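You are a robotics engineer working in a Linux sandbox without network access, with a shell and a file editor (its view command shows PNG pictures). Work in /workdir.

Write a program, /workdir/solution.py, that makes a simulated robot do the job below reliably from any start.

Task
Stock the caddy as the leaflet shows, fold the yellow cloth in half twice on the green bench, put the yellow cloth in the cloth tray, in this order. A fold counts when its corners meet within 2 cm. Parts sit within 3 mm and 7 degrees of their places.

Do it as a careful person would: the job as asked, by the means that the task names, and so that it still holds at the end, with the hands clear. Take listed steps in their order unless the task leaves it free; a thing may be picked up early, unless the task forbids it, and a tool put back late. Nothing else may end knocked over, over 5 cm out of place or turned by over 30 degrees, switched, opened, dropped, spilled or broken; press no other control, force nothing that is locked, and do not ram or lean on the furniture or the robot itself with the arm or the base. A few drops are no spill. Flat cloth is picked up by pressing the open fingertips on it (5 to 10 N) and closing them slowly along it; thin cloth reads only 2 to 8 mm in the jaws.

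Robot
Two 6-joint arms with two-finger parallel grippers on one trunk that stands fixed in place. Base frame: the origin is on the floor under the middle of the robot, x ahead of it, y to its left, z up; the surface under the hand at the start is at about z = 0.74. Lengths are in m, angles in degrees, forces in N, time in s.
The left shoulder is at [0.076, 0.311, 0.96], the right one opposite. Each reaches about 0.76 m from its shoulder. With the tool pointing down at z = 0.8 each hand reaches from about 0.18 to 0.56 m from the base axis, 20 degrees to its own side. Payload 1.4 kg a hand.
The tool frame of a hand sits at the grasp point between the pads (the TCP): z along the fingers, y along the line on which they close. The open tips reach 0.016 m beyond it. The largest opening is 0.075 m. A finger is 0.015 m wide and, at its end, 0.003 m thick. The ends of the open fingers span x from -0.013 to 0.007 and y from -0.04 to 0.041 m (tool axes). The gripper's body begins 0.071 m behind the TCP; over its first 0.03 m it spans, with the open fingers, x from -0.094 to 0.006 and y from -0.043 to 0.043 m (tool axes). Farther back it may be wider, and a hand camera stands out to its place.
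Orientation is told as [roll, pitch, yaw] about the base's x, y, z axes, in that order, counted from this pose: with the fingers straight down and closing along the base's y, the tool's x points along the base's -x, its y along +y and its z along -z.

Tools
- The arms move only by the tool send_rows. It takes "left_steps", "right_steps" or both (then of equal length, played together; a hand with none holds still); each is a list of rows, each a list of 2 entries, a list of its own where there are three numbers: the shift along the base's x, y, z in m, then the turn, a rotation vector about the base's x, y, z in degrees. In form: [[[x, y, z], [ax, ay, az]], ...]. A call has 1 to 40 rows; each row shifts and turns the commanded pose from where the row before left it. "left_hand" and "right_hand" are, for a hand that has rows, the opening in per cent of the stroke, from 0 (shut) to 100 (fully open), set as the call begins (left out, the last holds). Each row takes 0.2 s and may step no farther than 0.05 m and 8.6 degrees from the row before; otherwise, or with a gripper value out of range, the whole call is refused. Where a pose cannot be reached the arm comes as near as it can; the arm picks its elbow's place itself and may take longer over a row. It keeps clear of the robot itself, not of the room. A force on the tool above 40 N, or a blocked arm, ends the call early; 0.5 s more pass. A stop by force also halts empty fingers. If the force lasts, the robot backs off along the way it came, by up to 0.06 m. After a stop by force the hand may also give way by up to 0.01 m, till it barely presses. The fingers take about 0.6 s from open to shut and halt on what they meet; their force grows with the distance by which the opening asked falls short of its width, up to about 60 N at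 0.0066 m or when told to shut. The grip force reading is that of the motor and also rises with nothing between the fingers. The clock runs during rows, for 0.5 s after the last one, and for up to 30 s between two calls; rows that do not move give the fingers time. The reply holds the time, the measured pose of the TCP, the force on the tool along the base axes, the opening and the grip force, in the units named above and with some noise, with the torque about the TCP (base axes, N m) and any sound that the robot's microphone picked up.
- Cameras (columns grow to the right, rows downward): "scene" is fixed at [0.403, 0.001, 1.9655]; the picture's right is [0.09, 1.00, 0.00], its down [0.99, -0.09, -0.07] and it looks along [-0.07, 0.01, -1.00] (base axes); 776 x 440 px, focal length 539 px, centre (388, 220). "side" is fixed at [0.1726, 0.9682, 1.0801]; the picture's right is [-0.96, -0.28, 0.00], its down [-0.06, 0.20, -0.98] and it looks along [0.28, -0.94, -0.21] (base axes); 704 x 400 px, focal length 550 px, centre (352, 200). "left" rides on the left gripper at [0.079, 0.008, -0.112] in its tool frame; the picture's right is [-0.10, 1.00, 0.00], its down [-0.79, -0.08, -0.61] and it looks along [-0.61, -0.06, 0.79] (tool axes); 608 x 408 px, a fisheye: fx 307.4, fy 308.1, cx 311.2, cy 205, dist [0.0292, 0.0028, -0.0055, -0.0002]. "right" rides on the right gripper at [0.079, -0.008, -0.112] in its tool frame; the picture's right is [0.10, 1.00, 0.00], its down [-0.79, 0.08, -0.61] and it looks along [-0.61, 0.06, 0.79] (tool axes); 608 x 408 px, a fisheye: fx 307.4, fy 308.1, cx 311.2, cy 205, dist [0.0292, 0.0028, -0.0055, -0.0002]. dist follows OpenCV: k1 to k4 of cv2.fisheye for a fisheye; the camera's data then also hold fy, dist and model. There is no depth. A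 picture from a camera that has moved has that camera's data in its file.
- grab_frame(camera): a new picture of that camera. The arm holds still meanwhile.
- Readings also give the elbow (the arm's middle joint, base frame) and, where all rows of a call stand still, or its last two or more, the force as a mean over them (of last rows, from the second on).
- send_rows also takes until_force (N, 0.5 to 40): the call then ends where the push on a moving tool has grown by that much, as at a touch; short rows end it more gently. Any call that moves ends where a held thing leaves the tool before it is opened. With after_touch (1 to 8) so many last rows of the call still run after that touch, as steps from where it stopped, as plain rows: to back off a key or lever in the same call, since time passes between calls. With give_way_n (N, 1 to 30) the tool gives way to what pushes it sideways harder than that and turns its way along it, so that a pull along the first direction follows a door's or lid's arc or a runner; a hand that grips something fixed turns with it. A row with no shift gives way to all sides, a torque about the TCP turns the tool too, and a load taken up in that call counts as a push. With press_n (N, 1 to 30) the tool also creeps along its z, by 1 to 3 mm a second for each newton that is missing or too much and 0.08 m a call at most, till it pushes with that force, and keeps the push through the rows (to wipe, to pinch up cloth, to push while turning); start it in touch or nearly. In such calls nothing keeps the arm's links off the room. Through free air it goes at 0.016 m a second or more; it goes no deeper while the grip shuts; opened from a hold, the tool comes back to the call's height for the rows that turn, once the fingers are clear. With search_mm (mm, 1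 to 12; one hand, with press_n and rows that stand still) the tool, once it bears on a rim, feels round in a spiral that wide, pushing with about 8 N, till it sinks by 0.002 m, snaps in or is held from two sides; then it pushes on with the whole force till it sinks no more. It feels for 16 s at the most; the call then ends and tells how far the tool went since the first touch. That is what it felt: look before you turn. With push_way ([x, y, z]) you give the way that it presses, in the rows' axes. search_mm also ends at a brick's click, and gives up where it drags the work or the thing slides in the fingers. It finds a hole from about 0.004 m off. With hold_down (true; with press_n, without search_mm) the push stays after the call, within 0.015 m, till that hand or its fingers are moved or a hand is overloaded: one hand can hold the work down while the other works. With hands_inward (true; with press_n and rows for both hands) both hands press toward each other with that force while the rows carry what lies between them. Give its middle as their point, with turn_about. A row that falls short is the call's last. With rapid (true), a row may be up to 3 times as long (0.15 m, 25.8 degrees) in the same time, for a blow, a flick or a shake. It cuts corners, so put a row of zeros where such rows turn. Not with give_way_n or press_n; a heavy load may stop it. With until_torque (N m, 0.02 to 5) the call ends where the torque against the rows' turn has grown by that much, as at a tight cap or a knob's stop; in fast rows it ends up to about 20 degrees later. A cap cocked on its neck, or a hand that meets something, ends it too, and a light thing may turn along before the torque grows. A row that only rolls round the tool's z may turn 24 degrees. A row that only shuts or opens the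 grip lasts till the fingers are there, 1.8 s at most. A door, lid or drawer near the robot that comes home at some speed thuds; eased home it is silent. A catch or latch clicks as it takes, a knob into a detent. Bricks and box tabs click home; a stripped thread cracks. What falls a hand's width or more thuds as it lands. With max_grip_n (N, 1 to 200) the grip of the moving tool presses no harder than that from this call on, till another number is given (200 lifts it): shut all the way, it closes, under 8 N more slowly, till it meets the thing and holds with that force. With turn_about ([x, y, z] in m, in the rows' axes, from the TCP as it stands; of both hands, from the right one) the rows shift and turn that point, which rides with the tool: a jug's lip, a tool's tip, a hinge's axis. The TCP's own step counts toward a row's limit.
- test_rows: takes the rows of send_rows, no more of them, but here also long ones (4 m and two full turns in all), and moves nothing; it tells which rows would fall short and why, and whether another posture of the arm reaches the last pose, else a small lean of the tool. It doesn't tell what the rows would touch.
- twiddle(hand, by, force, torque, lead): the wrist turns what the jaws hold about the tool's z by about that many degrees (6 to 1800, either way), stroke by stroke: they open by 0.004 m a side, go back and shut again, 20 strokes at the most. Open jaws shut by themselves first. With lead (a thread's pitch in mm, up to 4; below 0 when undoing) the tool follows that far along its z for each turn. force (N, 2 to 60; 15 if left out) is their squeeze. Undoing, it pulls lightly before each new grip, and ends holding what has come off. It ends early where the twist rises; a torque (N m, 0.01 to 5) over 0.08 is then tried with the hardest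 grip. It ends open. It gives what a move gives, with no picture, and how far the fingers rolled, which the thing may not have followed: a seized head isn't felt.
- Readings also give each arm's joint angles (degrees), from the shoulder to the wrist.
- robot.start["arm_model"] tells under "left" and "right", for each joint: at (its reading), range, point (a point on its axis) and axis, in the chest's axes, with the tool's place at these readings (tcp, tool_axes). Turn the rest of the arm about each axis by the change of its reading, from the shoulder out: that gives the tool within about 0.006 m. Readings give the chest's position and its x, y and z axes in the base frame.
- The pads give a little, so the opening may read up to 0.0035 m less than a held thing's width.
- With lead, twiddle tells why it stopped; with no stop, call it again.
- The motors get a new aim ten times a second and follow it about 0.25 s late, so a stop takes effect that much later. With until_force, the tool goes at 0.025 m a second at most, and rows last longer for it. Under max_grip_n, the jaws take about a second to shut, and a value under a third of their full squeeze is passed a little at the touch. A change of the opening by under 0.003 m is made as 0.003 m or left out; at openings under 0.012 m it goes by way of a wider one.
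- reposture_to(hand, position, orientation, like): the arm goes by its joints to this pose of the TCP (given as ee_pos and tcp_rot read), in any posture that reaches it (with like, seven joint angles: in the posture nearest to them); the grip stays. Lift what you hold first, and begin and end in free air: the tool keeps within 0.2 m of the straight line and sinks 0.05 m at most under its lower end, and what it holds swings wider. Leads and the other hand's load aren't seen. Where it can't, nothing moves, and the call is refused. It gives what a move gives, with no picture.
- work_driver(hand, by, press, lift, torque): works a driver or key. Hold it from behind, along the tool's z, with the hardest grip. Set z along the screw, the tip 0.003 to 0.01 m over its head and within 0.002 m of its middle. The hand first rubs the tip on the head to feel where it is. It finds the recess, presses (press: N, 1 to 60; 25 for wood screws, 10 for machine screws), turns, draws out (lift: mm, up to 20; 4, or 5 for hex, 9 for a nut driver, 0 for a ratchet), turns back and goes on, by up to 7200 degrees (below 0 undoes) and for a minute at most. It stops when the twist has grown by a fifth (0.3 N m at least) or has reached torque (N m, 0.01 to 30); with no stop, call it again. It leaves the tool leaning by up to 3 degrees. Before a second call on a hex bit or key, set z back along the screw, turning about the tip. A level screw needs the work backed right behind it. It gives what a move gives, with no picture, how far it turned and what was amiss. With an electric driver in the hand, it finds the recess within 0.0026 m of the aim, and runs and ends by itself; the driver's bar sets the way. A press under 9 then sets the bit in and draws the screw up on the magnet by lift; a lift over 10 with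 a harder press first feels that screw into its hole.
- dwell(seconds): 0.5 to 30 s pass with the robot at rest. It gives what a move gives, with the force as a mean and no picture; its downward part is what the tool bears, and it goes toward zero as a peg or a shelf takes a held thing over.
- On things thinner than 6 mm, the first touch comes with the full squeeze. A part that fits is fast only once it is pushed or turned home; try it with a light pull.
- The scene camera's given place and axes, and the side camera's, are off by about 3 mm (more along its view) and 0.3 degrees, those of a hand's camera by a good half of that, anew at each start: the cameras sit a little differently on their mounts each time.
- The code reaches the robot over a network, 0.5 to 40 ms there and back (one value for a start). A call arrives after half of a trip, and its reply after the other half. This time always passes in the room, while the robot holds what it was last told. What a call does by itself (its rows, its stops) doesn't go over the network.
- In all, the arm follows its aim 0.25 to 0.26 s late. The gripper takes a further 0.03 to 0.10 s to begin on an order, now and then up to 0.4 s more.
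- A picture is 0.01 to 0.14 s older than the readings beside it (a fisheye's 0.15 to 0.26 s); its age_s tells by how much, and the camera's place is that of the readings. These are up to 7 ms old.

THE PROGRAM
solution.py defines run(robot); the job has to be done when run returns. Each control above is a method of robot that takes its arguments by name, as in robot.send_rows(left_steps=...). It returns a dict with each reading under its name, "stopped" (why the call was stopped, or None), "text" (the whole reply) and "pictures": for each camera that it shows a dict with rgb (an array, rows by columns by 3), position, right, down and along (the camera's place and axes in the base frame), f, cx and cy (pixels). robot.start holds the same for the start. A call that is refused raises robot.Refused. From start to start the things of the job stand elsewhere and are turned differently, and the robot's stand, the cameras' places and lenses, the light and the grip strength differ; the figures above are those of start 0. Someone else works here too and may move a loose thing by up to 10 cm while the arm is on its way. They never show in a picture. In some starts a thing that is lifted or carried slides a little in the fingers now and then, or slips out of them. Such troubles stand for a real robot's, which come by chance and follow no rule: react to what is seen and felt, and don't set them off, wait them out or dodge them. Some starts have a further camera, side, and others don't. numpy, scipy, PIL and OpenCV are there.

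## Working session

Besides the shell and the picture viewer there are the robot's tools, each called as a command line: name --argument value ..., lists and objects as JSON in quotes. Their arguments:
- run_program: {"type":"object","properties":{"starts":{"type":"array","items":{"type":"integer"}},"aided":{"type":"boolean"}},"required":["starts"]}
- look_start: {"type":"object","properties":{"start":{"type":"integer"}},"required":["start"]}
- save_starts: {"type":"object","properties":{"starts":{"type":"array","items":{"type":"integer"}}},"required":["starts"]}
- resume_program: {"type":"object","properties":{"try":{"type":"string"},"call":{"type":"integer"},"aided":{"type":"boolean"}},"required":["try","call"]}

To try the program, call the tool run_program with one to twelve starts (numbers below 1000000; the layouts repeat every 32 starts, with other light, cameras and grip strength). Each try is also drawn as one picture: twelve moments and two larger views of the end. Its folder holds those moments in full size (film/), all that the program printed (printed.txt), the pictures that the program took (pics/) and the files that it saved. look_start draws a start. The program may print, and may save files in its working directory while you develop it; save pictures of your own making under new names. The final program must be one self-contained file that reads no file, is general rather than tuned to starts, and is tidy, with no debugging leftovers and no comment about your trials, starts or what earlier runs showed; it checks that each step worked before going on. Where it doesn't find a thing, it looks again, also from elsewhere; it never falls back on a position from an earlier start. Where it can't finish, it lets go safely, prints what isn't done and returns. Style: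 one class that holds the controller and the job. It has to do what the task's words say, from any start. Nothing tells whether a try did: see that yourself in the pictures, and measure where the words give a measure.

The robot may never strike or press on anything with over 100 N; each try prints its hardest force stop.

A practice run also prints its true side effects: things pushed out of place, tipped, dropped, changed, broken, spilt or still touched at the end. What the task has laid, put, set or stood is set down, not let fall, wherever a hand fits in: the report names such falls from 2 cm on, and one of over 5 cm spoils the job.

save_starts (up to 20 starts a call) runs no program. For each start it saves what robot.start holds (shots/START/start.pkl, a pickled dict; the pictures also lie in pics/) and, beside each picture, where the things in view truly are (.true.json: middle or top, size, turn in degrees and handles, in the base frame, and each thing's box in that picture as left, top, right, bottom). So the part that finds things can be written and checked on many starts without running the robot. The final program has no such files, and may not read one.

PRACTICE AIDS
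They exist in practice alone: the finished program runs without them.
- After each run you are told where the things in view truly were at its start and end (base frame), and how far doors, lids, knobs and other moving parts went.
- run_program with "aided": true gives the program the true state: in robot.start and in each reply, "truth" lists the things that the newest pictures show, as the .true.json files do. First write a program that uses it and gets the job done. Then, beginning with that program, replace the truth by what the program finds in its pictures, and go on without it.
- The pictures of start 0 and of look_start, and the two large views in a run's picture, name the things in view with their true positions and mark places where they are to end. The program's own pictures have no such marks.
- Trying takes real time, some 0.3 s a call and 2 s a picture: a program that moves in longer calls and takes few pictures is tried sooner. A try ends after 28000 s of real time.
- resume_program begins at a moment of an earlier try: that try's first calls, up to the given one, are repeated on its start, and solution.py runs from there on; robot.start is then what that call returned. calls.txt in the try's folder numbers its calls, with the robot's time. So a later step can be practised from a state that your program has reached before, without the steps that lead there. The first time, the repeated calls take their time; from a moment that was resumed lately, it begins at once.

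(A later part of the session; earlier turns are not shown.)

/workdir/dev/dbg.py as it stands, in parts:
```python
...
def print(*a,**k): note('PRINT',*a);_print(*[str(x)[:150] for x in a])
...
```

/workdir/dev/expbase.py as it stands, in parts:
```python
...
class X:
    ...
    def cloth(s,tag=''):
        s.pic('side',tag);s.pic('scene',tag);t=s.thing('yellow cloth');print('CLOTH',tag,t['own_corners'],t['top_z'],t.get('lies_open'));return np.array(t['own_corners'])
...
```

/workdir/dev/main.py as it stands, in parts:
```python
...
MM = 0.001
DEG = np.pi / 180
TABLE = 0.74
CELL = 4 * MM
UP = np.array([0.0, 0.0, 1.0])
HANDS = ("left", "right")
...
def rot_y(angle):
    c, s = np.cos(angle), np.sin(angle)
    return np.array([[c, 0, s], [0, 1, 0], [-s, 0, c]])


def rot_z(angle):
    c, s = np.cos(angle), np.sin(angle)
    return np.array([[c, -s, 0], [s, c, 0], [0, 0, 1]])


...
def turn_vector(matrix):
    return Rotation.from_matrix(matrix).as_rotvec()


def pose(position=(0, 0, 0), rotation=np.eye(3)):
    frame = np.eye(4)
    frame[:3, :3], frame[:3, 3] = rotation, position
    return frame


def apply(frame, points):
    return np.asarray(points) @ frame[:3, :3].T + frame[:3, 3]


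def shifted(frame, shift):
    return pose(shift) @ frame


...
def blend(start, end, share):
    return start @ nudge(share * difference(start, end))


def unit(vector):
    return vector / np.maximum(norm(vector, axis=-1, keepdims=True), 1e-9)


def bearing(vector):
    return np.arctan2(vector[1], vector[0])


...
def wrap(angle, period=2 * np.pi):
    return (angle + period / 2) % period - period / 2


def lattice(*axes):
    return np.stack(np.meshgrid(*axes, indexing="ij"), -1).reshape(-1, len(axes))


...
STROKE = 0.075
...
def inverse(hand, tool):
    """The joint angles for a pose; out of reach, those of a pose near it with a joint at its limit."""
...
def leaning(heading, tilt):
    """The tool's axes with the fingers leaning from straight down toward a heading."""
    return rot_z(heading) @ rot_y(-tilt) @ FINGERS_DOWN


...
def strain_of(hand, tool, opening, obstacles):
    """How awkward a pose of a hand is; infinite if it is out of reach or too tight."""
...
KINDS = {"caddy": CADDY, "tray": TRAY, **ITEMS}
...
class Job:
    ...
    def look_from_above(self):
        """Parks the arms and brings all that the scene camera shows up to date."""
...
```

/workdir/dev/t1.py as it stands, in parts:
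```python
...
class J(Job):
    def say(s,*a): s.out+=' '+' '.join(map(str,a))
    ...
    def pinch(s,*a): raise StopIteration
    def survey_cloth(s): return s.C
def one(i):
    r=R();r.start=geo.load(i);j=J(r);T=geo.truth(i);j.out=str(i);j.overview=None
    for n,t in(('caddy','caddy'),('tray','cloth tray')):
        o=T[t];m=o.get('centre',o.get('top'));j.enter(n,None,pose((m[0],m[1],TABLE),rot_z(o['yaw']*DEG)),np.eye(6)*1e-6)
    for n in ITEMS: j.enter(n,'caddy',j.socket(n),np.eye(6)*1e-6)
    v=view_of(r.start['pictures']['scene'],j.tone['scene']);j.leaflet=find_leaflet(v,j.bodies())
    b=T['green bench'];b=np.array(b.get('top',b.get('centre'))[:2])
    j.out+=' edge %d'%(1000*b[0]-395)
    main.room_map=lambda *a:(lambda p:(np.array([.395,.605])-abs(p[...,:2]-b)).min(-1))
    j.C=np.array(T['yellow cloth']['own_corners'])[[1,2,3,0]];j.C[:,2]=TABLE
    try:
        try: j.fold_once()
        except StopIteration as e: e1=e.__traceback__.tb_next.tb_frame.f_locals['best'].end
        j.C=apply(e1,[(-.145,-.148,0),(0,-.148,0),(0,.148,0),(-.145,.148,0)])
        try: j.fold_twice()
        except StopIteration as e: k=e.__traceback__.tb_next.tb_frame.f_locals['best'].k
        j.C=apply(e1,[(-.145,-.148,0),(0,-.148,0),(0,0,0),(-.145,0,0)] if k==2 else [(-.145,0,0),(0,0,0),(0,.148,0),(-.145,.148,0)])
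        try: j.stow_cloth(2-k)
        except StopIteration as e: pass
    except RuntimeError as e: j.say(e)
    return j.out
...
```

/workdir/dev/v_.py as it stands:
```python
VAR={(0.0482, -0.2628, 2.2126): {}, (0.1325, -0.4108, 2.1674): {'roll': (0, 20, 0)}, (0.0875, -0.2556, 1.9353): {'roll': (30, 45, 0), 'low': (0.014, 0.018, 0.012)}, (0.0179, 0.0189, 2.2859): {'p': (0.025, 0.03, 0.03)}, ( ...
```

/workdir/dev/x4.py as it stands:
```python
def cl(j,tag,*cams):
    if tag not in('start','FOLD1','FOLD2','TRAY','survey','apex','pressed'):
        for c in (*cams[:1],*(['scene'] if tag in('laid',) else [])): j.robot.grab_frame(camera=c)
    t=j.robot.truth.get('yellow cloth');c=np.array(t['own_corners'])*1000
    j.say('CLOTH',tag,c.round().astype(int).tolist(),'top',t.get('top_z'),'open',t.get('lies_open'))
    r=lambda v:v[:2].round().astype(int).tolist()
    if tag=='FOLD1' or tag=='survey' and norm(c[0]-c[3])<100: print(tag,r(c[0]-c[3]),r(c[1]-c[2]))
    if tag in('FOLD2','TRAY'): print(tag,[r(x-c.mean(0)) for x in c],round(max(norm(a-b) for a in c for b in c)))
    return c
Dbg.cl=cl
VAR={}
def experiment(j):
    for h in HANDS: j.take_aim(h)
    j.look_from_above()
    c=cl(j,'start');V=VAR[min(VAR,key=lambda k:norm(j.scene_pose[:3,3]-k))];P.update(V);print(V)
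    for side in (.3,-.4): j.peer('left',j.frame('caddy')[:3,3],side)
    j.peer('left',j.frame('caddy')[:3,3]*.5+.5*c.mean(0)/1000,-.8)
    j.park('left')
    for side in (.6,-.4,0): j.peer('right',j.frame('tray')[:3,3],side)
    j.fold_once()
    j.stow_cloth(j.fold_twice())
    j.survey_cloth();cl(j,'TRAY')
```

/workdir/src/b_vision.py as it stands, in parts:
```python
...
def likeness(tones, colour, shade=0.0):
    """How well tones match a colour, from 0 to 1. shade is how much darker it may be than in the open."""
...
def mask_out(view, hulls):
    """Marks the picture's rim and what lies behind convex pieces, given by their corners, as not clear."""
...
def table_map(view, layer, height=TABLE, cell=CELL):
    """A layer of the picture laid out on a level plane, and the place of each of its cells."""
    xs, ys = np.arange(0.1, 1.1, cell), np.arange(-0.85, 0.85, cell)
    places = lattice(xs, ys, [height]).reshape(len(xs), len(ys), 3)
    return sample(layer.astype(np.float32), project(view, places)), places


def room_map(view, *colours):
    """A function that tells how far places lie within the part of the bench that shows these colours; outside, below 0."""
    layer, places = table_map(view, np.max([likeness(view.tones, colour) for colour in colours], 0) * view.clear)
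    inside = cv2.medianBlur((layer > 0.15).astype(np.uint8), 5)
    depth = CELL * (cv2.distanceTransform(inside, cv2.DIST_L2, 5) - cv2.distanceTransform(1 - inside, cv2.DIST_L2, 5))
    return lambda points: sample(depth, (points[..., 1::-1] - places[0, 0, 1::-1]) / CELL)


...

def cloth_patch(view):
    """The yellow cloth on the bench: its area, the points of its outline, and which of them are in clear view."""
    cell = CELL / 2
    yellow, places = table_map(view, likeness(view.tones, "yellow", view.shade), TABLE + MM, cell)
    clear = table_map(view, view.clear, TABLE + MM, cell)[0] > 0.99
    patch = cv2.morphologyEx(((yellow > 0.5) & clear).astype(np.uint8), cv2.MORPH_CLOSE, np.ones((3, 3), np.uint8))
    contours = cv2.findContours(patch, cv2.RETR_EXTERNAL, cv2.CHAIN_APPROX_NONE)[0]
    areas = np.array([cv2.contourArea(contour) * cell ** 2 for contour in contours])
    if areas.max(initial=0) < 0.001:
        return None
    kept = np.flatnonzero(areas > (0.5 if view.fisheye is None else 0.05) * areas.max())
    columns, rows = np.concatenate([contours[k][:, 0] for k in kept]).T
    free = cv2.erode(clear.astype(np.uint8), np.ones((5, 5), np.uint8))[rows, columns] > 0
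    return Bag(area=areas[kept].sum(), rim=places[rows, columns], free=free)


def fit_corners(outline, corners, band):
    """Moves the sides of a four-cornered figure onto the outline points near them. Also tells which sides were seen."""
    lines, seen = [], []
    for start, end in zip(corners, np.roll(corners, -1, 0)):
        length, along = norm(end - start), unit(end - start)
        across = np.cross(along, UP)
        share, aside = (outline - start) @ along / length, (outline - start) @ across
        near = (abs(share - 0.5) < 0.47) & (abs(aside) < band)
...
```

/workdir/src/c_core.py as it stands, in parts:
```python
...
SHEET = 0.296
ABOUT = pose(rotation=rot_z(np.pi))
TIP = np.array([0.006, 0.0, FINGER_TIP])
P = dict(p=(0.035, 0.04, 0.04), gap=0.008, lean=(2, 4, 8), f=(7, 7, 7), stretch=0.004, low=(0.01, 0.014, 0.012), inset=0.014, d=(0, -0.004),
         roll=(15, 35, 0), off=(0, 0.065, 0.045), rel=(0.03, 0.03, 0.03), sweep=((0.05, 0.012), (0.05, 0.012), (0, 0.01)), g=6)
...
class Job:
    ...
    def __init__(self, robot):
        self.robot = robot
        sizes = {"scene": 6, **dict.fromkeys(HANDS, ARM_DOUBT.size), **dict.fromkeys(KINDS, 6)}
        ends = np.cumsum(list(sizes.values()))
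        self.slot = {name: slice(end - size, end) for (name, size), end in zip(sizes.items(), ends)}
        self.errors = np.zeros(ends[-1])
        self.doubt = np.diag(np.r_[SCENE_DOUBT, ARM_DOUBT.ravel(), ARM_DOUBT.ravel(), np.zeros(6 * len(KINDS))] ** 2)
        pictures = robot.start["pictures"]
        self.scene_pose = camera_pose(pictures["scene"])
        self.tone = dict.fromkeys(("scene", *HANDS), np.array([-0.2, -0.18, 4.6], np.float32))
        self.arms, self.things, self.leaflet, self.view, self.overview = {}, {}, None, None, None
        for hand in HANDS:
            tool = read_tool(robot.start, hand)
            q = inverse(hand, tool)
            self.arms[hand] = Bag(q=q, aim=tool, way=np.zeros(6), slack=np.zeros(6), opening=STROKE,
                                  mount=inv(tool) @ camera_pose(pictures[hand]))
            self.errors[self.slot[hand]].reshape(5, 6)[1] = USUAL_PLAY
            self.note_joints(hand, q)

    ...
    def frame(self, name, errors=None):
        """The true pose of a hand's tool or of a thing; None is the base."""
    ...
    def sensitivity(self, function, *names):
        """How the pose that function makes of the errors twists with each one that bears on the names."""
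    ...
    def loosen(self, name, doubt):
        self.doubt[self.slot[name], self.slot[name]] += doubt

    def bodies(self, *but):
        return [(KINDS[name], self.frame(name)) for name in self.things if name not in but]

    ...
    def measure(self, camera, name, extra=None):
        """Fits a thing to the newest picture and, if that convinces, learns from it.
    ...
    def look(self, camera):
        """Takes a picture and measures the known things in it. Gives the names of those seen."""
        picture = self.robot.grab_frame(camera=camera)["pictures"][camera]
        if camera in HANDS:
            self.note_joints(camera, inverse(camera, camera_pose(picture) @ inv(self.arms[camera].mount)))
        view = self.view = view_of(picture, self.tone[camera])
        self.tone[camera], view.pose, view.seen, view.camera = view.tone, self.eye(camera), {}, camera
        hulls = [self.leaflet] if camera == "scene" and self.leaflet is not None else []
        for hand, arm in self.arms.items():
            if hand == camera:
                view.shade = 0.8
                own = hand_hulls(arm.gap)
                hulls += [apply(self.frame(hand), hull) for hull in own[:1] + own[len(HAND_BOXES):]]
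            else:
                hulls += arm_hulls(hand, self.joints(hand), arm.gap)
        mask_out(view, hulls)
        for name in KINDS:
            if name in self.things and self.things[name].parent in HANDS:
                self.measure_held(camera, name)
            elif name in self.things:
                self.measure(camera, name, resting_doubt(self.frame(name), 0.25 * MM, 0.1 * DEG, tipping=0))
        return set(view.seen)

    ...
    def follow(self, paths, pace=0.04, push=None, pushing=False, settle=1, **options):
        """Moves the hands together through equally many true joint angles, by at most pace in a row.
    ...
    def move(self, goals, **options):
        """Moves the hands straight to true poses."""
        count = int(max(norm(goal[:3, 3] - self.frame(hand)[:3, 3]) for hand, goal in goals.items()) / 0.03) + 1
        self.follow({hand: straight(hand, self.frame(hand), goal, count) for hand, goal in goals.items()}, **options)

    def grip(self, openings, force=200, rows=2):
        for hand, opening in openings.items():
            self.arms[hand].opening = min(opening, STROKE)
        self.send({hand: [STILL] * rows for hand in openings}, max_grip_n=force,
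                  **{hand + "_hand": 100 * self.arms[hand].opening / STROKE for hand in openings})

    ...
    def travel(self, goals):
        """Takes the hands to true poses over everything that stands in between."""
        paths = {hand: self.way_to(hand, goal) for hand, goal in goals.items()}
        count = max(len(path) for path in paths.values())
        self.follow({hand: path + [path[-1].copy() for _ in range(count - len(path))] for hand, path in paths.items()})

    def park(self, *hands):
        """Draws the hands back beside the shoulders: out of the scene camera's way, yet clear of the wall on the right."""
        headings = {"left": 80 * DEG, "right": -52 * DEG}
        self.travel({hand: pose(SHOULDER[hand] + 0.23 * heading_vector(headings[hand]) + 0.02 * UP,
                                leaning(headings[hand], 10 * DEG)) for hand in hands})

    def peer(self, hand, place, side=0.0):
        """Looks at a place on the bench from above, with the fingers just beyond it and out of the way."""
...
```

View /workdir/v/a.png

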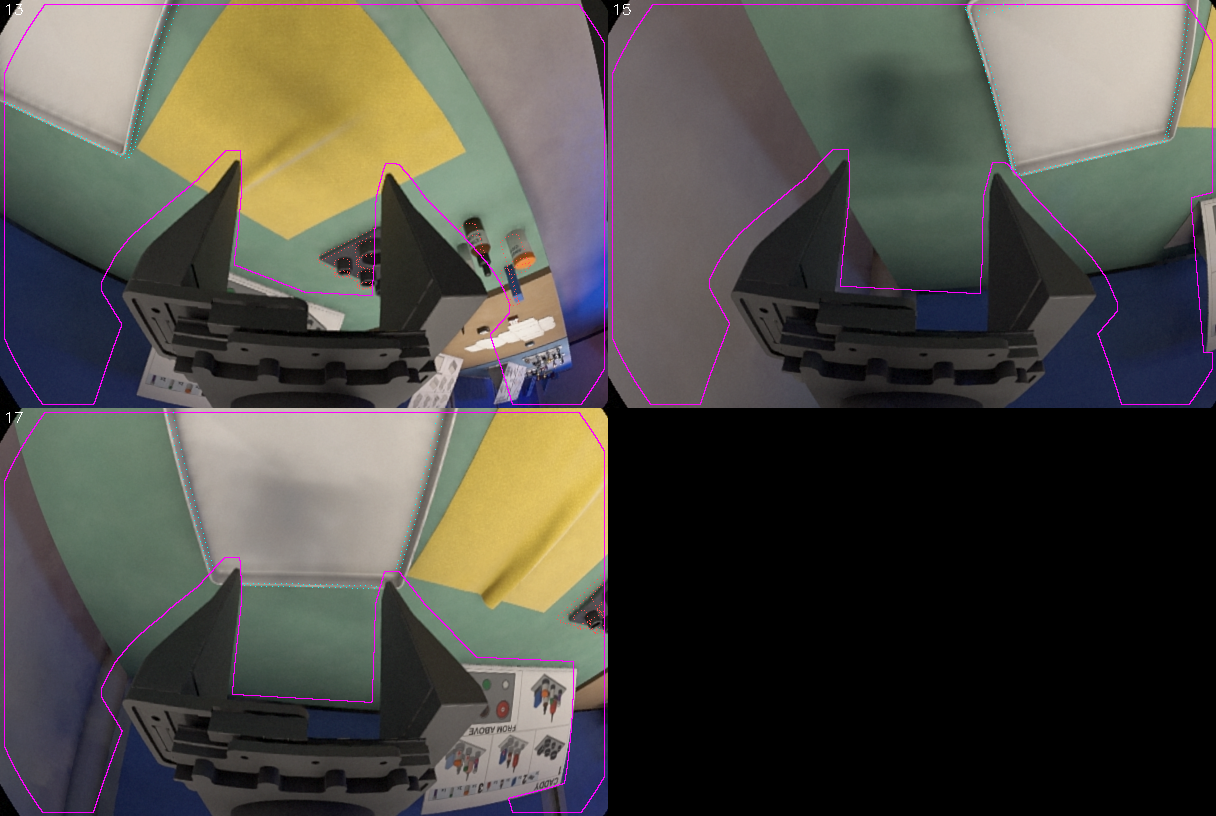

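```bash
cd /workdir/src; cp e_cloth.py ../dev/e_cloth_flip.txt; python - <<'E'
import re
s=open('b_vision.py').read()
i=s.index('def cloth_patch(view):')
s=s[:i]+'''def cloth_patch(view):
    """The yellow cloth on the bench: its area, the points of its outline with their normals, and which are in clear view."""
    cell = CELL / 2
    yellow, places = table_map(view, likeness(view.tones, "yellow", view.shade), TABLE + MM, cell)
    clear = table_map(view, view.clear, TABLE + MM, cell)[0] > 0.99
    patch = cv2.morphologyEx(((yellow > 0.5) & clear).astype(np.uint8), cv2.MORPH_CLOSE, np.ones((3, 3), np.uint8))
    contours = cv2.findContours(patch, cv2.RETR_EXTERNAL, cv2.CHAIN_APPROX_NONE)[0]
    areas = np.array([cv2.contourArea(contour) * cell ** 2 for contour in contours])
    if areas.max(initial=0) < 0.001:
        return None
    kept = np.flatnonzero(areas > (0.5 if view.fisheye is None else 0.05) * areas.max())
    columns, rows = np.concatenate([contours[k][:, 0] for k in kept]).T
    free = cv2.erode(clear.astype(np.uint8), np.ones((5, 5), np.uint8))[rows, columns] > 0
    slopes = np.gradient(cv2.GaussianBlur(patch.astype(np.float32), (0, 0), 2))
    normals = -unit(np.c_[slopes[0][rows, columns], slopes[1][rows, columns], np.zeros(len(rows))])
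    return Bag(area=areas[kept].sum(), rim=places[rows, columns] + cell / 2 * normals, normals=normals, free=free)


def corners_of(patch):
    """The corners of the box round a patch of cloth, anticlockwise from the near right one."""
    box = np.c_[cv2.boxPoints(cv2.minAreaRect(patch.rim[:, :2].astype(np.float32))), [TABLE] * 4]
    return box[np.argsort([wrap(bearing(corner - box.mean(0))) for corner in box])]
'''
open('b_vision.py','w').write(s)
s=open('c_core.py').read()
s=s.replace('''**dict.fromkeys(KINDS, 6)}''','''**dict.fromkeys(KINDS, 6), "cloth": 12}''')
s=s.replace('np.zeros(6 * len(KINDS))]','np.zeros(6 * len(KINDS) + 12)]')
s=s.replace('''            elif name in self.things:
                self.measure(''','''            elif name in self.things and (name != "tray" or camera == "scene"):
                self.measure(''')
s=re.sub(r'P = dict\(.*\n.*\n','''P = dict(p=(0.03, 0.035, 0.035), w=(0.038, 0.07, 0.07), gap=(0.008, 0.008, 0.01), lean=(3, 12, 22), f=(7, 7, 7), stretch=0.004,
         low=(0.01, 0.014, 0.016), d=(-0.003, -0.004), roll=(10, 30, 20), off=(0.008, 0.065, 0.06), rel=(0.03, 0.03, 0.03),
         sweep=((0.04, 0.02), (0.05, 0.02), (0.03, 0.02)), g=7.5, iron=0, corner=0, bite=0.028)
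''',s)
open('c_core.py','w').write(s)
E
cat > e_cloth.py <<'E'

    # ---- seeing the cloth
    # Its corners are numbered anticlockwise from the near right one, and edge k runs from corner k to the next.

    def corners(self, errors=None):
        return self.cloth + (self.errors if errors is None else errors)[self.slot["cloth"]].reshape(4, 3)

    def place_cloth(self, corners, together, apart):
        """Starts afresh on corners that are about here, with the doubt about all together and about each."""
        slot, self.cloth = self.slot["cloth"], corners
        self.errors[slot] = self.doubt[slot] = self.doubt[:, slot] = 0
        self.doubt[slot, slot] = np.kron(together ** 2 + apart ** 2 * np.eye(4), np.diag([1, 1, 0]))

    def sight_cloth(self, near=range(4), roughness=MM):
        """Learns from the outline near some corners in the newest picture. Gives the (corner, edge) pairs seen."""
        def offsets(errors, rays):
            eye = self.eye(camera, errors)
            rays = rays @ eye[:3, :3].T
            points = eye[:3, 3] + rays * (TABLE + MM - eye[2, 3]) / rays[..., 2:]
            return apply(inv(self.edge_frame(self.corners(errors), edge, corner)), points)

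        camera, seen = self.view.camera, set()
        mask_out(self.view, [apply(frame, lattice(*np.c_[-kind.half, kind.half], (0, kind.height))) for kind, frame in self.bodies()])
        patch = cloth_patch(self.view)
        if patch is None:
            return seen
        rays, normals = apply(inv(self.view.pose), patch.rim[patch.free]), patch.normals[patch.free]
        for span, corner, way in itertools.product(((0.045, 0.09), (0.006, 0.045)), near, (1, -1)):
            edge = (corner - (way < 0)) % 4
            out, along, _ = offsets(self.errors, rays).T
            facing = normals @ self.edge_frame(self.corners(), edge, corner)[:3, 0] > 0.85
            piece = np.flatnonzero(facing & (way * along > span[0]) & (way * along < span[1]) & (abs(out) < 0.07))
            if len(piece) < 6:
                continue
            piece = piece[abs(out[piece] - np.sort(out[piece])[len(piece) // 2]) < 4 * MM]
            ray = rays[piece].mean(0)
            slope = self.sensitivity(lambda errors: pose(offsets(errors, ray)), camera, "cloth")[0]
            noise = roughness + 0.025 * abs(along[piece].mean()) + 0.5 * norm(ray) / self.view.focal[0]
            spread, miss = slope @ self.doubt @ slope + noise ** 2, offsets(self.errors, ray)[0]
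            if len(piece) >= 6 and miss ** 2 < 16 * spread:
                gain = self.doubt @ slope / spread
                self.errors -= gain * miss
                self.doubt -= np.outer(gain, gain) * spread
                seen.add((corner, edge))
        self.say("SIGHT", camera, sorted(seen), *[self.corners()[k, :2] * 1000 for k in near], "z %.1f" % (1000 * (self.eye(camera) - self.view.pose)[2, 3]))
        return seen

    def survey_cloth(self, roughness=MM):
        for _ in range(3):
            self.look_from_above()
            patch = cloth_patch(self.view)
            if patch is not None:
                self.place_cloth(corners_of(patch), 0, 0.02)
                self.sight_cloth(roughness=roughness)
                return self.corners()
        raise RuntimeError("the cloth is nowhere to be seen")

    # ---- handling the cloth
    # An edge's frame lies on the bench at one of that edge's corners, with its x pointing off the cloth.

    @staticmethod
    def edge_frame(corners, edge, corner):
        return pose(corners[corner], rot_z(bearing(corners[(edge + 1) % 4] - corners[edge]) - np.pi / 2))

    @staticmethod
    def edge_hold(edge, corner, inset, heading, tilt):
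        """A hold on an edge, some way from one of its corners; its grasp is the tool's pose in the edge's frame."""
        way = 1 if corner == edge else -1
        grasp = pose((0, way * inset, 0), leaning(way * heading * DEG, tilt * DEG)) @ pose(-TIP)
        return Bag(edge=edge, corner=corner, partner=(corner - way) % 4, way=way, grasp=grasp)

    def held_frame(self, hold, corners=None):
        return self.edge_frame(self.corners() if corners is None else corners, hold.edge, hold.corner)

    def partner_frame(self, hold, corners=None):
        return self.edge_frame(self.corners() if corners is None else corners, (hold.edge + 2) % 4, hold.partner)

    @staticmethod
    def course(edge, *stations):
        """Poses of the held edge through stations: how far in from a frame, how high, and how far rolled inward."""
        stations = np.array(stations, float)
        steps = [np.linspace(start, end, int(norm((end - start) * (1, 1, 0.003)) / 0.025) + 2)[1:]
                 for start, end in zip(stations, stations[1:])]
        return [edge @ pose((-inward, 0, height), rot_y(roll * DEG)) for inward, height, roll in np.concatenate([stations[:1], *steps])]

    def bench_cost(self):
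        """A function that tells how badly the cloth would lie on a rectangle, given by a frame and its spans."""
        floor, things = room_map(self.overview, "bench", "yellow"), cKDTree(self.obstacles()[:, :2])

        def cost(frame, xs, ys):
            points = apply(frame, lattice(np.linspace(*xs, 9), np.linspace(*ys, 11), [0]))
            room = min(floor(points).min() + 0.01, things.query(points[:, :2])[0].min())
            return (max(0.015 - room, 0) / 0.007) ** 2

        return cost

    @staticmethod
    def course_strain(hand, tools, obstacles):
        strain = 0
        for tool in tools:
            strain += strain_of(hand, shifted(tool, 6 * MM * UP), 0.03, obstacles) / len(tools)
            if strain == np.inf:
                break
        return strain

    def rise(self, hands, height=0.07):
        self.move({hand: shifted(self.frame(hand), height * UP) for hand in hands}, pace=0.02)

    def carry(self, tools, **options):
        """Moves the hands together through lists of poses."""
        self.follow({hand: [inverse(hand, tool) for tool in tools[hand]] for hand in tools}, **options)

    @staticmethod
    def astride(stage):
        """The pose in which an edge is pinched: one fingertip on the bench beside it, the other over the cloth."""
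        return pose((P["gap"][stage], 0, 0), rot_y(P["lean"][stage] * DEG)) @ pose((-P["w"][stage] / 2, 0, 0))

    def pinch(self, holds, stage, astride, opening):
        def goals(height):
            return {hand: shifted(self.held_frame(hold) @ astride @ hold.grasp, height * UP) for hand, hold in holds.items()}

        self.grip(dict.fromkeys(holds, opening))
        self.travel(goals(0.11))
        for height in (0.05, 0.015, None):
            for hand in holds:
                self.look(hand)
                self.sight_cloth(roughness=(1, 2.5, 3.5)[stage] * MM)
            if height:
                self.move(goals(height), pace=0.02)
        self.move(goals(0), pace=0.006, push=(-P["f"][stage] * UP, TIP), settle=2)
        self.cl("pressed", *holds)
        self.grip(dict.fromkeys(holds, 0), force=P["g"], rows=12)
        soft = {hand: self.arms[hand].gap for hand in holds}
        self.grip(dict.fromkeys(holds, 0))
        self.say("PINCH", *["%s soft %.1f firm %.1f %s" % (hand, soft[hand] * 1000, self.arms[hand].gap * 1000, self.arms[hand].force) for hand in holds])
        self.cl("pinched", *holds)

    def release(self, ends, stage):
        """Opens the fingers, and strokes the edge flat as they draw off it."""
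        self.cl("laid", *ends)
        self.grip(dict.fromkeys(ends, P["rel"][stage]), rows=3)
        out, up = P["sweep"][stage]
        self.move({hand: shifted(self.frame(hand), out * end[:3, 0] + up * UP) for hand, end in ends.items()}, pace=0.012)
        self.cl("swept", *ends)
        self.rise(ends, 0.04)

    @staticmethod
    def fold_stations(stage):
        roll, depth, low = P["roll"][stage], P["p"][stage] + P["d"][stage], P["low"][stage]
        return [[(0.175, 0.145, 0), (0.165, 0.115, 0.2 * roll), (0.13, 0.1, 0.5 * roll)][stage:],
                [(0.13, 0.1, 0.5 * roll), (depth + 0.045, 0.055, 0.8 * roll)],
                [(depth + 0.045, 0.055, 0.8 * roll), (depth + 0.012, low + 0.012, roll), (depth, low, roll)]]

    def fold_strain(self, hand, hold, corners, drawn, stage, obstacles):
        stations = self.fold_stations(stage)
        frames = [self.course(self.partner_frame(hold, drawn), station)[0] @ ABOUT for station in (stations[2][-1], stations[0][0])]
        return self.course_strain(hand, [frame @ hold.grasp for frame in (self.held_frame(hold, corners) @ self.astride(stage), *frames)], obstacles)

    def fold(self, holds, stage, drawn=None):
        """Turns an edge over onto the opposite one, which is first drawn along to where the corners drawn lie."""
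        self.pinch(holds, stage, self.astride(stage), P["w"][stage])
        (over, *down), tools = self.fold_stations(stage), {}
        grasps = {hand: shifted(hold.grasp, (0, -hold.way * P["stretch"] * (len(holds) - 1), 0)) for hand, hold in holds.items()}
        for hand, hold in holds.items():
            lift = self.course(self.held_frame(hold), (P["p"][stage] - 0.01, 0.018, P["lean"][stage]), (0.045, 0.06, P["lean"][stage]))
            top = [frame @ ABOUT for frame in self.course(self.partner_frame(hold, drawn), *over)]
            tools[hand] = [frame @ grasps[hand] for frame in lift + [blend(lift[-1], top[0], k / 8) for k in range(1, 8)] + top]
        self.carry(tools, pace=0.015)
        self.cl("lifted", *holds)
        self.place_cloth(self.corners() if drawn is None else drawn, 0.02, 0.008)
        for stations in down:
            for hand, hold in holds.items():
                self.look(hand)
                self.sight_cloth([(hold.edge + 2) % 4, (hold.edge + 3) % 4], (1, 2.5)[stage] * MM)
            self.cl("apex")
            self.carry({hand: [frame @ ABOUT @ grasps[hand] for frame in self.course(self.partner_frame(hold), *stations)[1:]]
                        for hand, hold in holds.items()}, pace=0.015)
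            self.loosen("cloth", np.diag([3 * MM, 3 * MM, 0] * 4) ** 2)
        ends = {hand: self.partner_frame(hold) for hand, hold in holds.items()}
        self.release(ends, stage)
        if P["iron"] and stage == 0:
            self.grip(dict.fromkeys(holds, 0.012))
            for height in (0.05, 0.02, 0.004):
                self.move({hand: ends[hand] @ pose((-P["iron"], 0, height)) @ ABOUT @ hold.grasp for hand, hold in holds.items()},
                          pace=0.012, push=(-4 * UP, TIP) if height < 0.01 else None, settle=3)
            self.cl("ironing", *holds)
            self.rise(holds)

    def fold_once(self):
        corners = self.survey_cloth()
        for hand in HANDS:
            for side in (0.25, -0.25):
                self.peer(hand, (corners[1] + corners[2] + corners.mean(0)) / 3, side)
                self.sight_cloth()
            self.park(hand)
        corners, cost, obstacles, best, ends = self.corners(), self.bench_cost(), self.obstacles(), Bag(strain=np.inf), []
        near = self.edge_frame(corners, 3, 3) @ pose((0, SHEET / 2, 0)) @ ABOUT
        for drag, aside, share in itertools.product(np.arange(0, 0.3, 0.02), np.arange(-0.08, 0.09, 0.02), (0, 0.5, 1)):
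            end = near @ pose((SHEET - drag, aside * min(drag / 0.15, 1), 0), rot_z(-share * min(drag / 0.15, 1) * bearing(near[:, 0])))
            ends.append((cost(end, (-0.17, 0.01), (-SHEET / 2, SHEET / 2)) + (norm(end[:2, 3] - (0.43, -0.07)) / 0.08) ** 2
                         + (bearing(end[:, 0]) / 0.25) ** 2 + (aside / 0.08) ** 2 + share ** 2 / 2, end))
        for strain, end in sorted(ends, key=lambda option: option[0])[:25]:
            drawn, holds = apply(end, SHEET * np.array([[-1, -0.5, 0], [0, -0.5, 0], [0, 0.5, 0], [-1, 0.5, 0]])), {}
            for hand, corner in zip(HANDS, (3, 0)):
                if strain < best.strain:
                    options = [self.edge_hold(3, corner, P["off"][0], 90, tilt) for tilt in (8, 14, 20, 28)]
                    strains = [k / 2 + self.fold_strain(hand, hold, corners, drawn, 0, obstacles) for k, hold in enumerate(options)]
                    strain, holds[hand] = strain + min(strains), options[np.argmin(strains)]
            if strain < best.strain:
                best = Bag(strain=strain, drawn=drawn, holds=holds)
        if best.strain == np.inf:
            raise RuntimeError("there is no room to fold the cloth")
        self.say("PLAN1 %.1f" % best.strain, best.drawn[1:3, :2].ravel() * 1000, [round(np.arccos(-h.grasp[2, 2]) / DEG) for h in best.holds.values()])
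        self.fold(best.holds, 0, best.drawn)

    def fold_twice(self):
        corners, obstacles, best = self.survey_cloth(2.5 * MM), self.obstacles(), Bag(strain=np.inf)
        self.cl("FOLD1")
        for (edge, corner), hand, tilt in itertools.product(((2, 2), (0, 1)), HANDS, (0, 10, 20, 30, 40)):
            hold = self.edge_hold(edge, corner, P["off"][1], -90, tilt)
            strain = self.fold_strain(hand, hold, corners, corners, 1, obstacles) + (tilt / 20) ** 2 + 4 * (edge == 0) + (hand == "left")
            if strain < best.strain:
                best = Bag(strain=strain, hold=hold, hand=hand, tilt=tilt)
        if best.strain == np.inf:
            raise RuntimeError("there is no room to fold the cloth")
        self.say("PLAN2 %.1f" % best.strain, best.hand, best.hold.edge, best.tilt)
        self.fold({best.hand: best.hold}, 1)
        return best.hold.partner

    def stow_cloth(self, corner):
        corners, obstacles = self.survey_cloth(3.5 * MM), self.obstacles()
        self.cl("FOLD2")
        depth, best, lean = P["p"][2], Bag(strain=np.inf), P["lean"][2]
        free = 0.15 - depth
        first = [(depth - 0.01, 0.02, lean), (0.04, free + 0.06, lean)]
        second = [(0.165, free + 0.055, 0), (0.165, free + 0.015, 0), (depth, P["low"][2], P["roll"][2])]
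        for quarter, edge, heading, tilt in itertools.product(range(4), (2 * corner - 2, 1), (90, -90), (0, 10, 20, 30, 40)):
            hold = self.edge_hold(edge, corner, P["off"][2], heading, tilt)
            start, tray = self.held_frame(hold), self.frame("tray") @ pose(4 * MM * UP, rot_z(quarter * np.pi / 2))
            end, astride, opening = tray @ pose((0.075, -0.073 * hold.way, 0)), self.astride(2), P["w"][2]
            if P["corner"]:
                diagonal = pose(rotation=rot_z(-hold.way * np.pi / 4))
                hold.grasp, astride, opening = diagonal @ pose((0, 0, 0), leaning(0, tilt * DEG)) @ pose(-TIP), diagonal @ pose((-P["bite"], 0, 0)) @ inv(diagonal), STROKE
                lift = [frame @ inv(diagonal) for frame in self.course(start @ diagonal, (P["bite"], 0.02, 0), (P["bite"], P["corner"], 0))]
                end = tray @ pose((0.075, -0.075 * hold.way, 0))
                stations = [(0.205, 0.21, 0), (0.205, 0.17, 0)] if P["corner"] > 0.15 else [(0.2, P["corner"], 0), (0.08, 0.05, 0)]
                down = [frame @ inv(diagonal) for frame in self.course(end @ diagonal, *stations, (P["bite"], 0.008, 0))]
                end = end @ diagonal
            else:
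                lift, down = self.course(start, *first), self.course(end, *second)
            strain = self.course_strain("right", [frame @ hold.grasp for frame in (start @ astride, lift[-1], down[0], down[-1])], obstacles) + (tilt / 20) ** 2 + (edge == 1) * 2
            strain += norm(turn_vector(lift[-1][:3, :3].T @ down[0][:3, :3])) ** 2 / 2
            if strain < best.strain:
                best = Bag(strain=strain, end=end, hold=hold, lift=lift, down=down, astride=astride, opening=opening, info=(quarter, edge, heading, tilt), start=start)
        if best.strain == np.inf:
            raise RuntimeError("there is no way to the tray")
        self.say("PLAN3 %.1f" % best.strain, best.info)
        self.pinch({"right": best.hold}, 2, best.astride, best.opening)
        lift = [self.held_frame(best.hold) @ inv(best.start) @ frame @ best.hold.grasp for frame in best.lift]
        down = [frame @ best.hold.grasp for frame in best.down]
        self.carry({"right": lift}, pace=0.015)
        self.cl("lifted", "right")
        self.carry({"right": [blend(lift[-1], down[0], k / 10) for k in range(1, 11)]}, pace=0.02, settle=3)
        self.cl("over", "right")
        self.carry({"right": down}, pace=0.015)
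        self.release({"right": best.end}, 2)
E
cd ../dev; python - <<'E'
s=open('x4.py').read()
s=s.replace("""    j.peer('left',j.frame('caddy')[:3,3]*.5+.5*c.mean(0)/1000,-.8)
    j.park('left')
    for side in (.6,-.4,0): j.peer('right',j.frame('tray')[:3,3],side)
""","").replace("('laid',)","('laid','over')").replace("j.survey_cloth();cl(j,'TRAY')","j.look_from_above();cl(j,'TRAY')")
s=s.replace("print(tag,r(c[0]-c[3]),r(c[1]-c[2]))","print(tag,(c[0]-c[3]).round(),(c[1]-c[2]).round())").replace("r=lambda v:v[:2].round()","r=lambda v:v.round()")
open('x4.py','w').write(s)
s=open('t1.py').read()
s=s.replace("    def survey_cloth(s): return s.C","    def survey_cloth(s,*a): s.place_cloth(s.C,0,0);return s.C\n    def peer(s,*a): pass\n    def park(s,*a): pass\n    def sight_cloth(s,*a): pass")
s=s.replace("e1=e.__traceback__.tb_next.tb_frame.f_locals['best'].end","d=e.__traceback__.tb_next.tb_frame.f_locals['best'].drawn;e1=j.edge_frame(d,1,1)@pose((0,.148,0))")
s=s.replace("f_locals['best'].k","f_locals['best'].hold.edge").replace("j.stow_cloth(2-k)","j.stow_cloth(1 if k==2 else 2)")
s=s.replace("""        try: j.stow_cloth(1 if k==2 else 2)
        except StopIteration as e: pass
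""","""        for P['corner'] in (0,.07):
            try: j.stow_cloth(1 if k==2 else 2)
            except StopIteration as e: pass
            except RuntimeError: j.say('NOSTOW')
""")
open('t1.py','w').write(s)
E
../src/build.sh dbg.py x4.py v_.py; python t1.py
```

```text
0 edge 185 PLAN1 1.9 [ 431. -240.  415.   55.] [8, 8] PLAN2 0.6 right 2 10 PLAN3 1.6 (2, 0, -90, 20) PLAN3 0.9 (3, 0, 90, 0)
1 edge 235 PLAN1 2.4 [ 426. -154.  432.  142.] [8, 8] PLAN2 2.8 right 2 30 PLAN3 1.5 (2, 0, -90, 20) PLAN3 1.8 (2, 0, 90, 20)
2 edge 235 PLAN1 3.1 [ 410. -112.  415.  184.] [8, 8] PLAN2 5.9 left 2 40 PLAN3 0.8 (2, 0, -90, 10) PLAN3 1.2 (2, 0, 90, 10)
3 edge 285 PLAN1 3.0 [ 457. -137.  462.  159.] [8, 8] PLAN2 4.7 right 2 40 PLAN3 1.6 (2, 0, -90, 20) PLAN3 2.1 (2, 0, 90, 20)
4 edge 185 PLAN1 1.9 [ 437. -179.  398.  114.] [8, 8] PLAN2 0.8 right 2 10 PLAN3 1.4 (2, 0, -90, 20) PLAN3 1.5 (2, 0, 90, 20)
5 edge 285 PLAN1 2.9 [ 472. -248.  472.   48.] [8, 8] PLAN2 0.7 right 2 10 NOSTOW PLAN3 4.6 (2, 0, 90, 40)
6 edge 235 PLAN1 2.2 [ 409. -237.  429.   58.] [8, 8] PLAN2 0.7 right 2 10 PLAN3 0.9 (2, 0, -90, 10) PLAN3 0.7 (2, 0, 90, 0)
7 edge 235 PLAN1 2.0 [ 426. -168.  414.  128.] [8, 8] PLAN2 1.5 right 2 20 PLAN3 0.7 (2, 0, -90, 10) PLAN3 0.7 (2, 0, 90, 0)
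8 edge 185 PLAN1 1.8 [ 403. -243.  404.   53.] [8, 8] PLAN2 0.6 right 2 10 PLAN3 0.8 (2, 0, -90, 10) PLAN3 0.5 (2, 0, 90, 0)
9 edge 235 PLAN1 2.7 [ 448. -147.  449.  149.] [8, 8] PLAN2 4.7 right 2 40 PLAN3 0.7 (2, 0, -90, 10) PLAN3 1.0 (2, 0, 90, 0)
10 edge 335 PLAN1 3.9 [ 508. -208.  513.   88.] [14, 8] PLAN2 2.6 right 2 30 PLAN3 2.6 (2, 0, -90, 30) PLAN3 2.9 (2, 0, 90, 30)
11 edge 185 there is no room to fold the cloth
12 edge 235 PLAN1 1.6 [ 424. -204.  444.   92.] [8, 8] PLAN2 1.6 right 2 20 PLAN3 0.7 (2, 0, -90, 10) PLAN3 1.1 (2, 0, 90, 10)
13 edge 185 PLAN1 1.8 [ 430. -251.  429.   45.] [8, 8] PLAN2 0.6 right 2 10 PLAN3 0.7 (2, 0, -90, 10) PLAN3 0.5 (2, 0, 90, 0)
14 edge 235 PLAN1 1.3 [ 412. -223.  413.   73.] [8, 8] PLAN2 0.7 right 2 10 PLAN3 1.4 (2, 0, -90, 20) PLAN3 1.6 (2, 0, 90, 20)
15 edge 235 PLAN1 1.5 [ 415. -215.  436.   80.] [8, 8] PLAN2 1.4 right 2 20 NOSTOW PLAN3 3.2 (2, 0, 90, 30)
16 edge 235 PLAN1 2.3 [ 428. -256.  410.   39.] [8, 8] PLAN2 0.4 right 2 0 NOSTOW PLAN3 5.5 (3, 0, 90, 40)
17 edge 235 PLAN1 2.2 [ 445. -251.  427.   44.] [8, 8] PLAN2 0.6 right 2 10 PLAN3 1.0 (2, 0, -90, 10) PLAN3 0.9 (2, 0, 90, 10)
18 edge 235 PLAN1 1.7 [ 436. -180.  410.  115.] [8, 8] PLAN2 1.4 right 2 20 PLAN3 0.7 (2, 0, -90, 10) PLAN3 0.8 (2, 0, 90, 0)
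19 edge 335 PLAN1 4.1 [ 509. -175.  509.  121.] [8, 8] PLAN2 4.5 right 2 40 PLAN3 2.7 (2, 0, -90, 30) PLAN3 1.8 (2, 0, 90, 10)
20 edge 285 PLAN1 1.7 [ 465. -206.  460.   90.] [8, 8] PLAN2 1.4 right 2 20 PLAN3 4.0 (2, 0, -90, 30) PLAN3 1.6 (1, 0, 90, 0)
21 edge 335 PLAN1 4.1 [ 505. -168.  505.  128.] [8, 8] PLAN2 4.4 right 2 40 PLAN3 4.4 (2, 0, -90, 40) PLAN3 2.4 (2, 0, 90, 20)
22 edge 235 PLAN1 1.7 [ 415. -230.  447.   64.] [8, 8] PLAN2 1.4 right 2 10 PLAN3 1.3 (2, 0, -90, 20) PLAN3 0.7 (2, 0, 90, 0)
23 edge 285 PLAN1 2.3 [ 462. -234.  462.   62.] [8, 8] PLAN2 0.9 right 2 10 PLAN3 1.3 (2, 0, -90, 20) PLAN3 0.9 (2, 0, 90, 10)
24 edge 285 PLAN1 2.3 [ 461. -160.  476.  135.] [8, 8] PLAN2 4.6 right 2 40 PLAN3 0.8 (2, 0, -90, 10) PLAN3 1.1 (2, 0, 90, 10)
25 edge 185 PLAN1 2.7 [ 394. -133.  422.  161.] [8, 8] PLAN2 6.5 left 0 20 PLAN3 7.3 (2, 1, -90, 40) PLAN3 2.8 (0, 2, 90, 30)
26 edge 235 PLAN1 1.7 [ 446. -210.  422.   85.] [8, 8] PLAN2 0.7 right 2 10 PLAN3 0.7 (2, 0, -90, 10) PLAN3 0.5 (2, 0, 90, 0)
27 edge 185 PLAN1 2.3 [ 378. -257.  379.   39.] [8, 8] PLAN2 0.5 right 2 0 PLAN3 2.0 (1, 0, -90, 20) PLAN3 0.8 (2, 0, 90, 10)
28 edge 235 PLAN1 1.5 [ 408. -227.  409.   69.] [8, 8] PLAN2 0.7 right 2 10 PLAN3 1.6 (2, 0, -90, 20) PLAN3 1.0 (2, 0, 90, 0)
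29 edge 235 PLAN1 1.6 [ 446. -209.  421.   86.] [8, 8] PLAN2 0.7 right 2 10 PLAN3 2.7 (2, 0, -90, 30) PLAN3 1.6 (2, 0, 90, 20)
30 edge 235 PLAN1 1.6 [ 449. -224.  425.   71.] [8, 8] PLAN2 0.6 right 2 10 PLAN3 2.6 (2, 0, -90, 30) PLAN3 3.0 (2, 0, 90, 30)
31 edge 185 PLAN1 4.0 [407. -90. 387. 205.] [8, 8] PLAN2 6.0 left 0 10 NOSTOW PLAN3 3.0 (0, 2, 90, 30)
```

```bash
cd /workdir; ls; ls src dev runs; wc -l src/*.py; cat src/build.sh
```

```text
dev
pics
runs
shots
solution.py
src
start0
v
dev:
V0.pkl
V1.pkl
akin.py
an7.pkl
an7.py
an7b.py
armarm.py
armfit.py
armfit2.py
ba.py
col.py
cv.py
dbg.py
e1.py
e2.py
e3.py
e_cloth_flip.txt
e_cloth_mid.txt
e_cloth_old.txt
e_cloth_z.txt
expbase.py
geo.py
kin.py
lay.py
main.py
models0.py
mont.py
ov.py
ovm.py
pv.py
show.py
sm.sh
t1.py
t_cl.py
t_cplan.py
t_det.py
t_far.py
t_map.py
t_plan.py
tones.pkl
tones.py
tones2.py
tones3.py
v_.py
var.py
vis0.py
x1.py
x2.py
x3.py
x4.py
yawchk.py

runs:
003_start0
004_start0
005_start0
006_start0
007_start0
008_start0
009_start0
010_start0
011_start0
012_start0
012_start10
012_start17
012_start2
013_start1
013_start10
013_start17
013_start19
013_start2
013_start23
013_start24
013_start27
013_start28
013_start31
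013_start5
013_start8
014_start0
014_start11
014_start14
014_start30
014_start4
014_start8
015_start0
015_start14
015_start4
015_start8
016_start0
016_start10
016_start11
016_start14
016_start17
016_start29
016_start30
016_start4
016_start5
016_start8
017_start0
017_start1
017_start11
017_start12
017_start14
017_start20
017_start29
017_start30
017_start4
017_start5
017_start8
017_start9
019_start10
019_start19
019_start26
019_start29
019_start3
019_start35
019_start39
019_start42
019_start51
019_start58
019_start61
019_start7
020_start10
020_start19
020_start26
020_start29
020_start3
020_start35
020_start39
020_start42
020_start51
020_start58
020_start61
020_start7

src:
a_geometry.py
b_vision.py
build.sh
c_core.py
d_caddy.py
e_cloth.py
  396 src/a_geometry.py
  315 src/b_vision.py
  341 src/c_core.py
  275 src/d_caddy.py
  266 src/e_cloth.py
 1593 total
#!/bin/bash
cd /workdir/src; cat a_*.py b_*.py $(ls c_*.py d_*.py e_*.py f_*.py 2>/dev/null) > ../dev/main.py
cat ../dev/main.py $(for f in "$@"; do echo ../dev/$f; done) > ../solution.py
```

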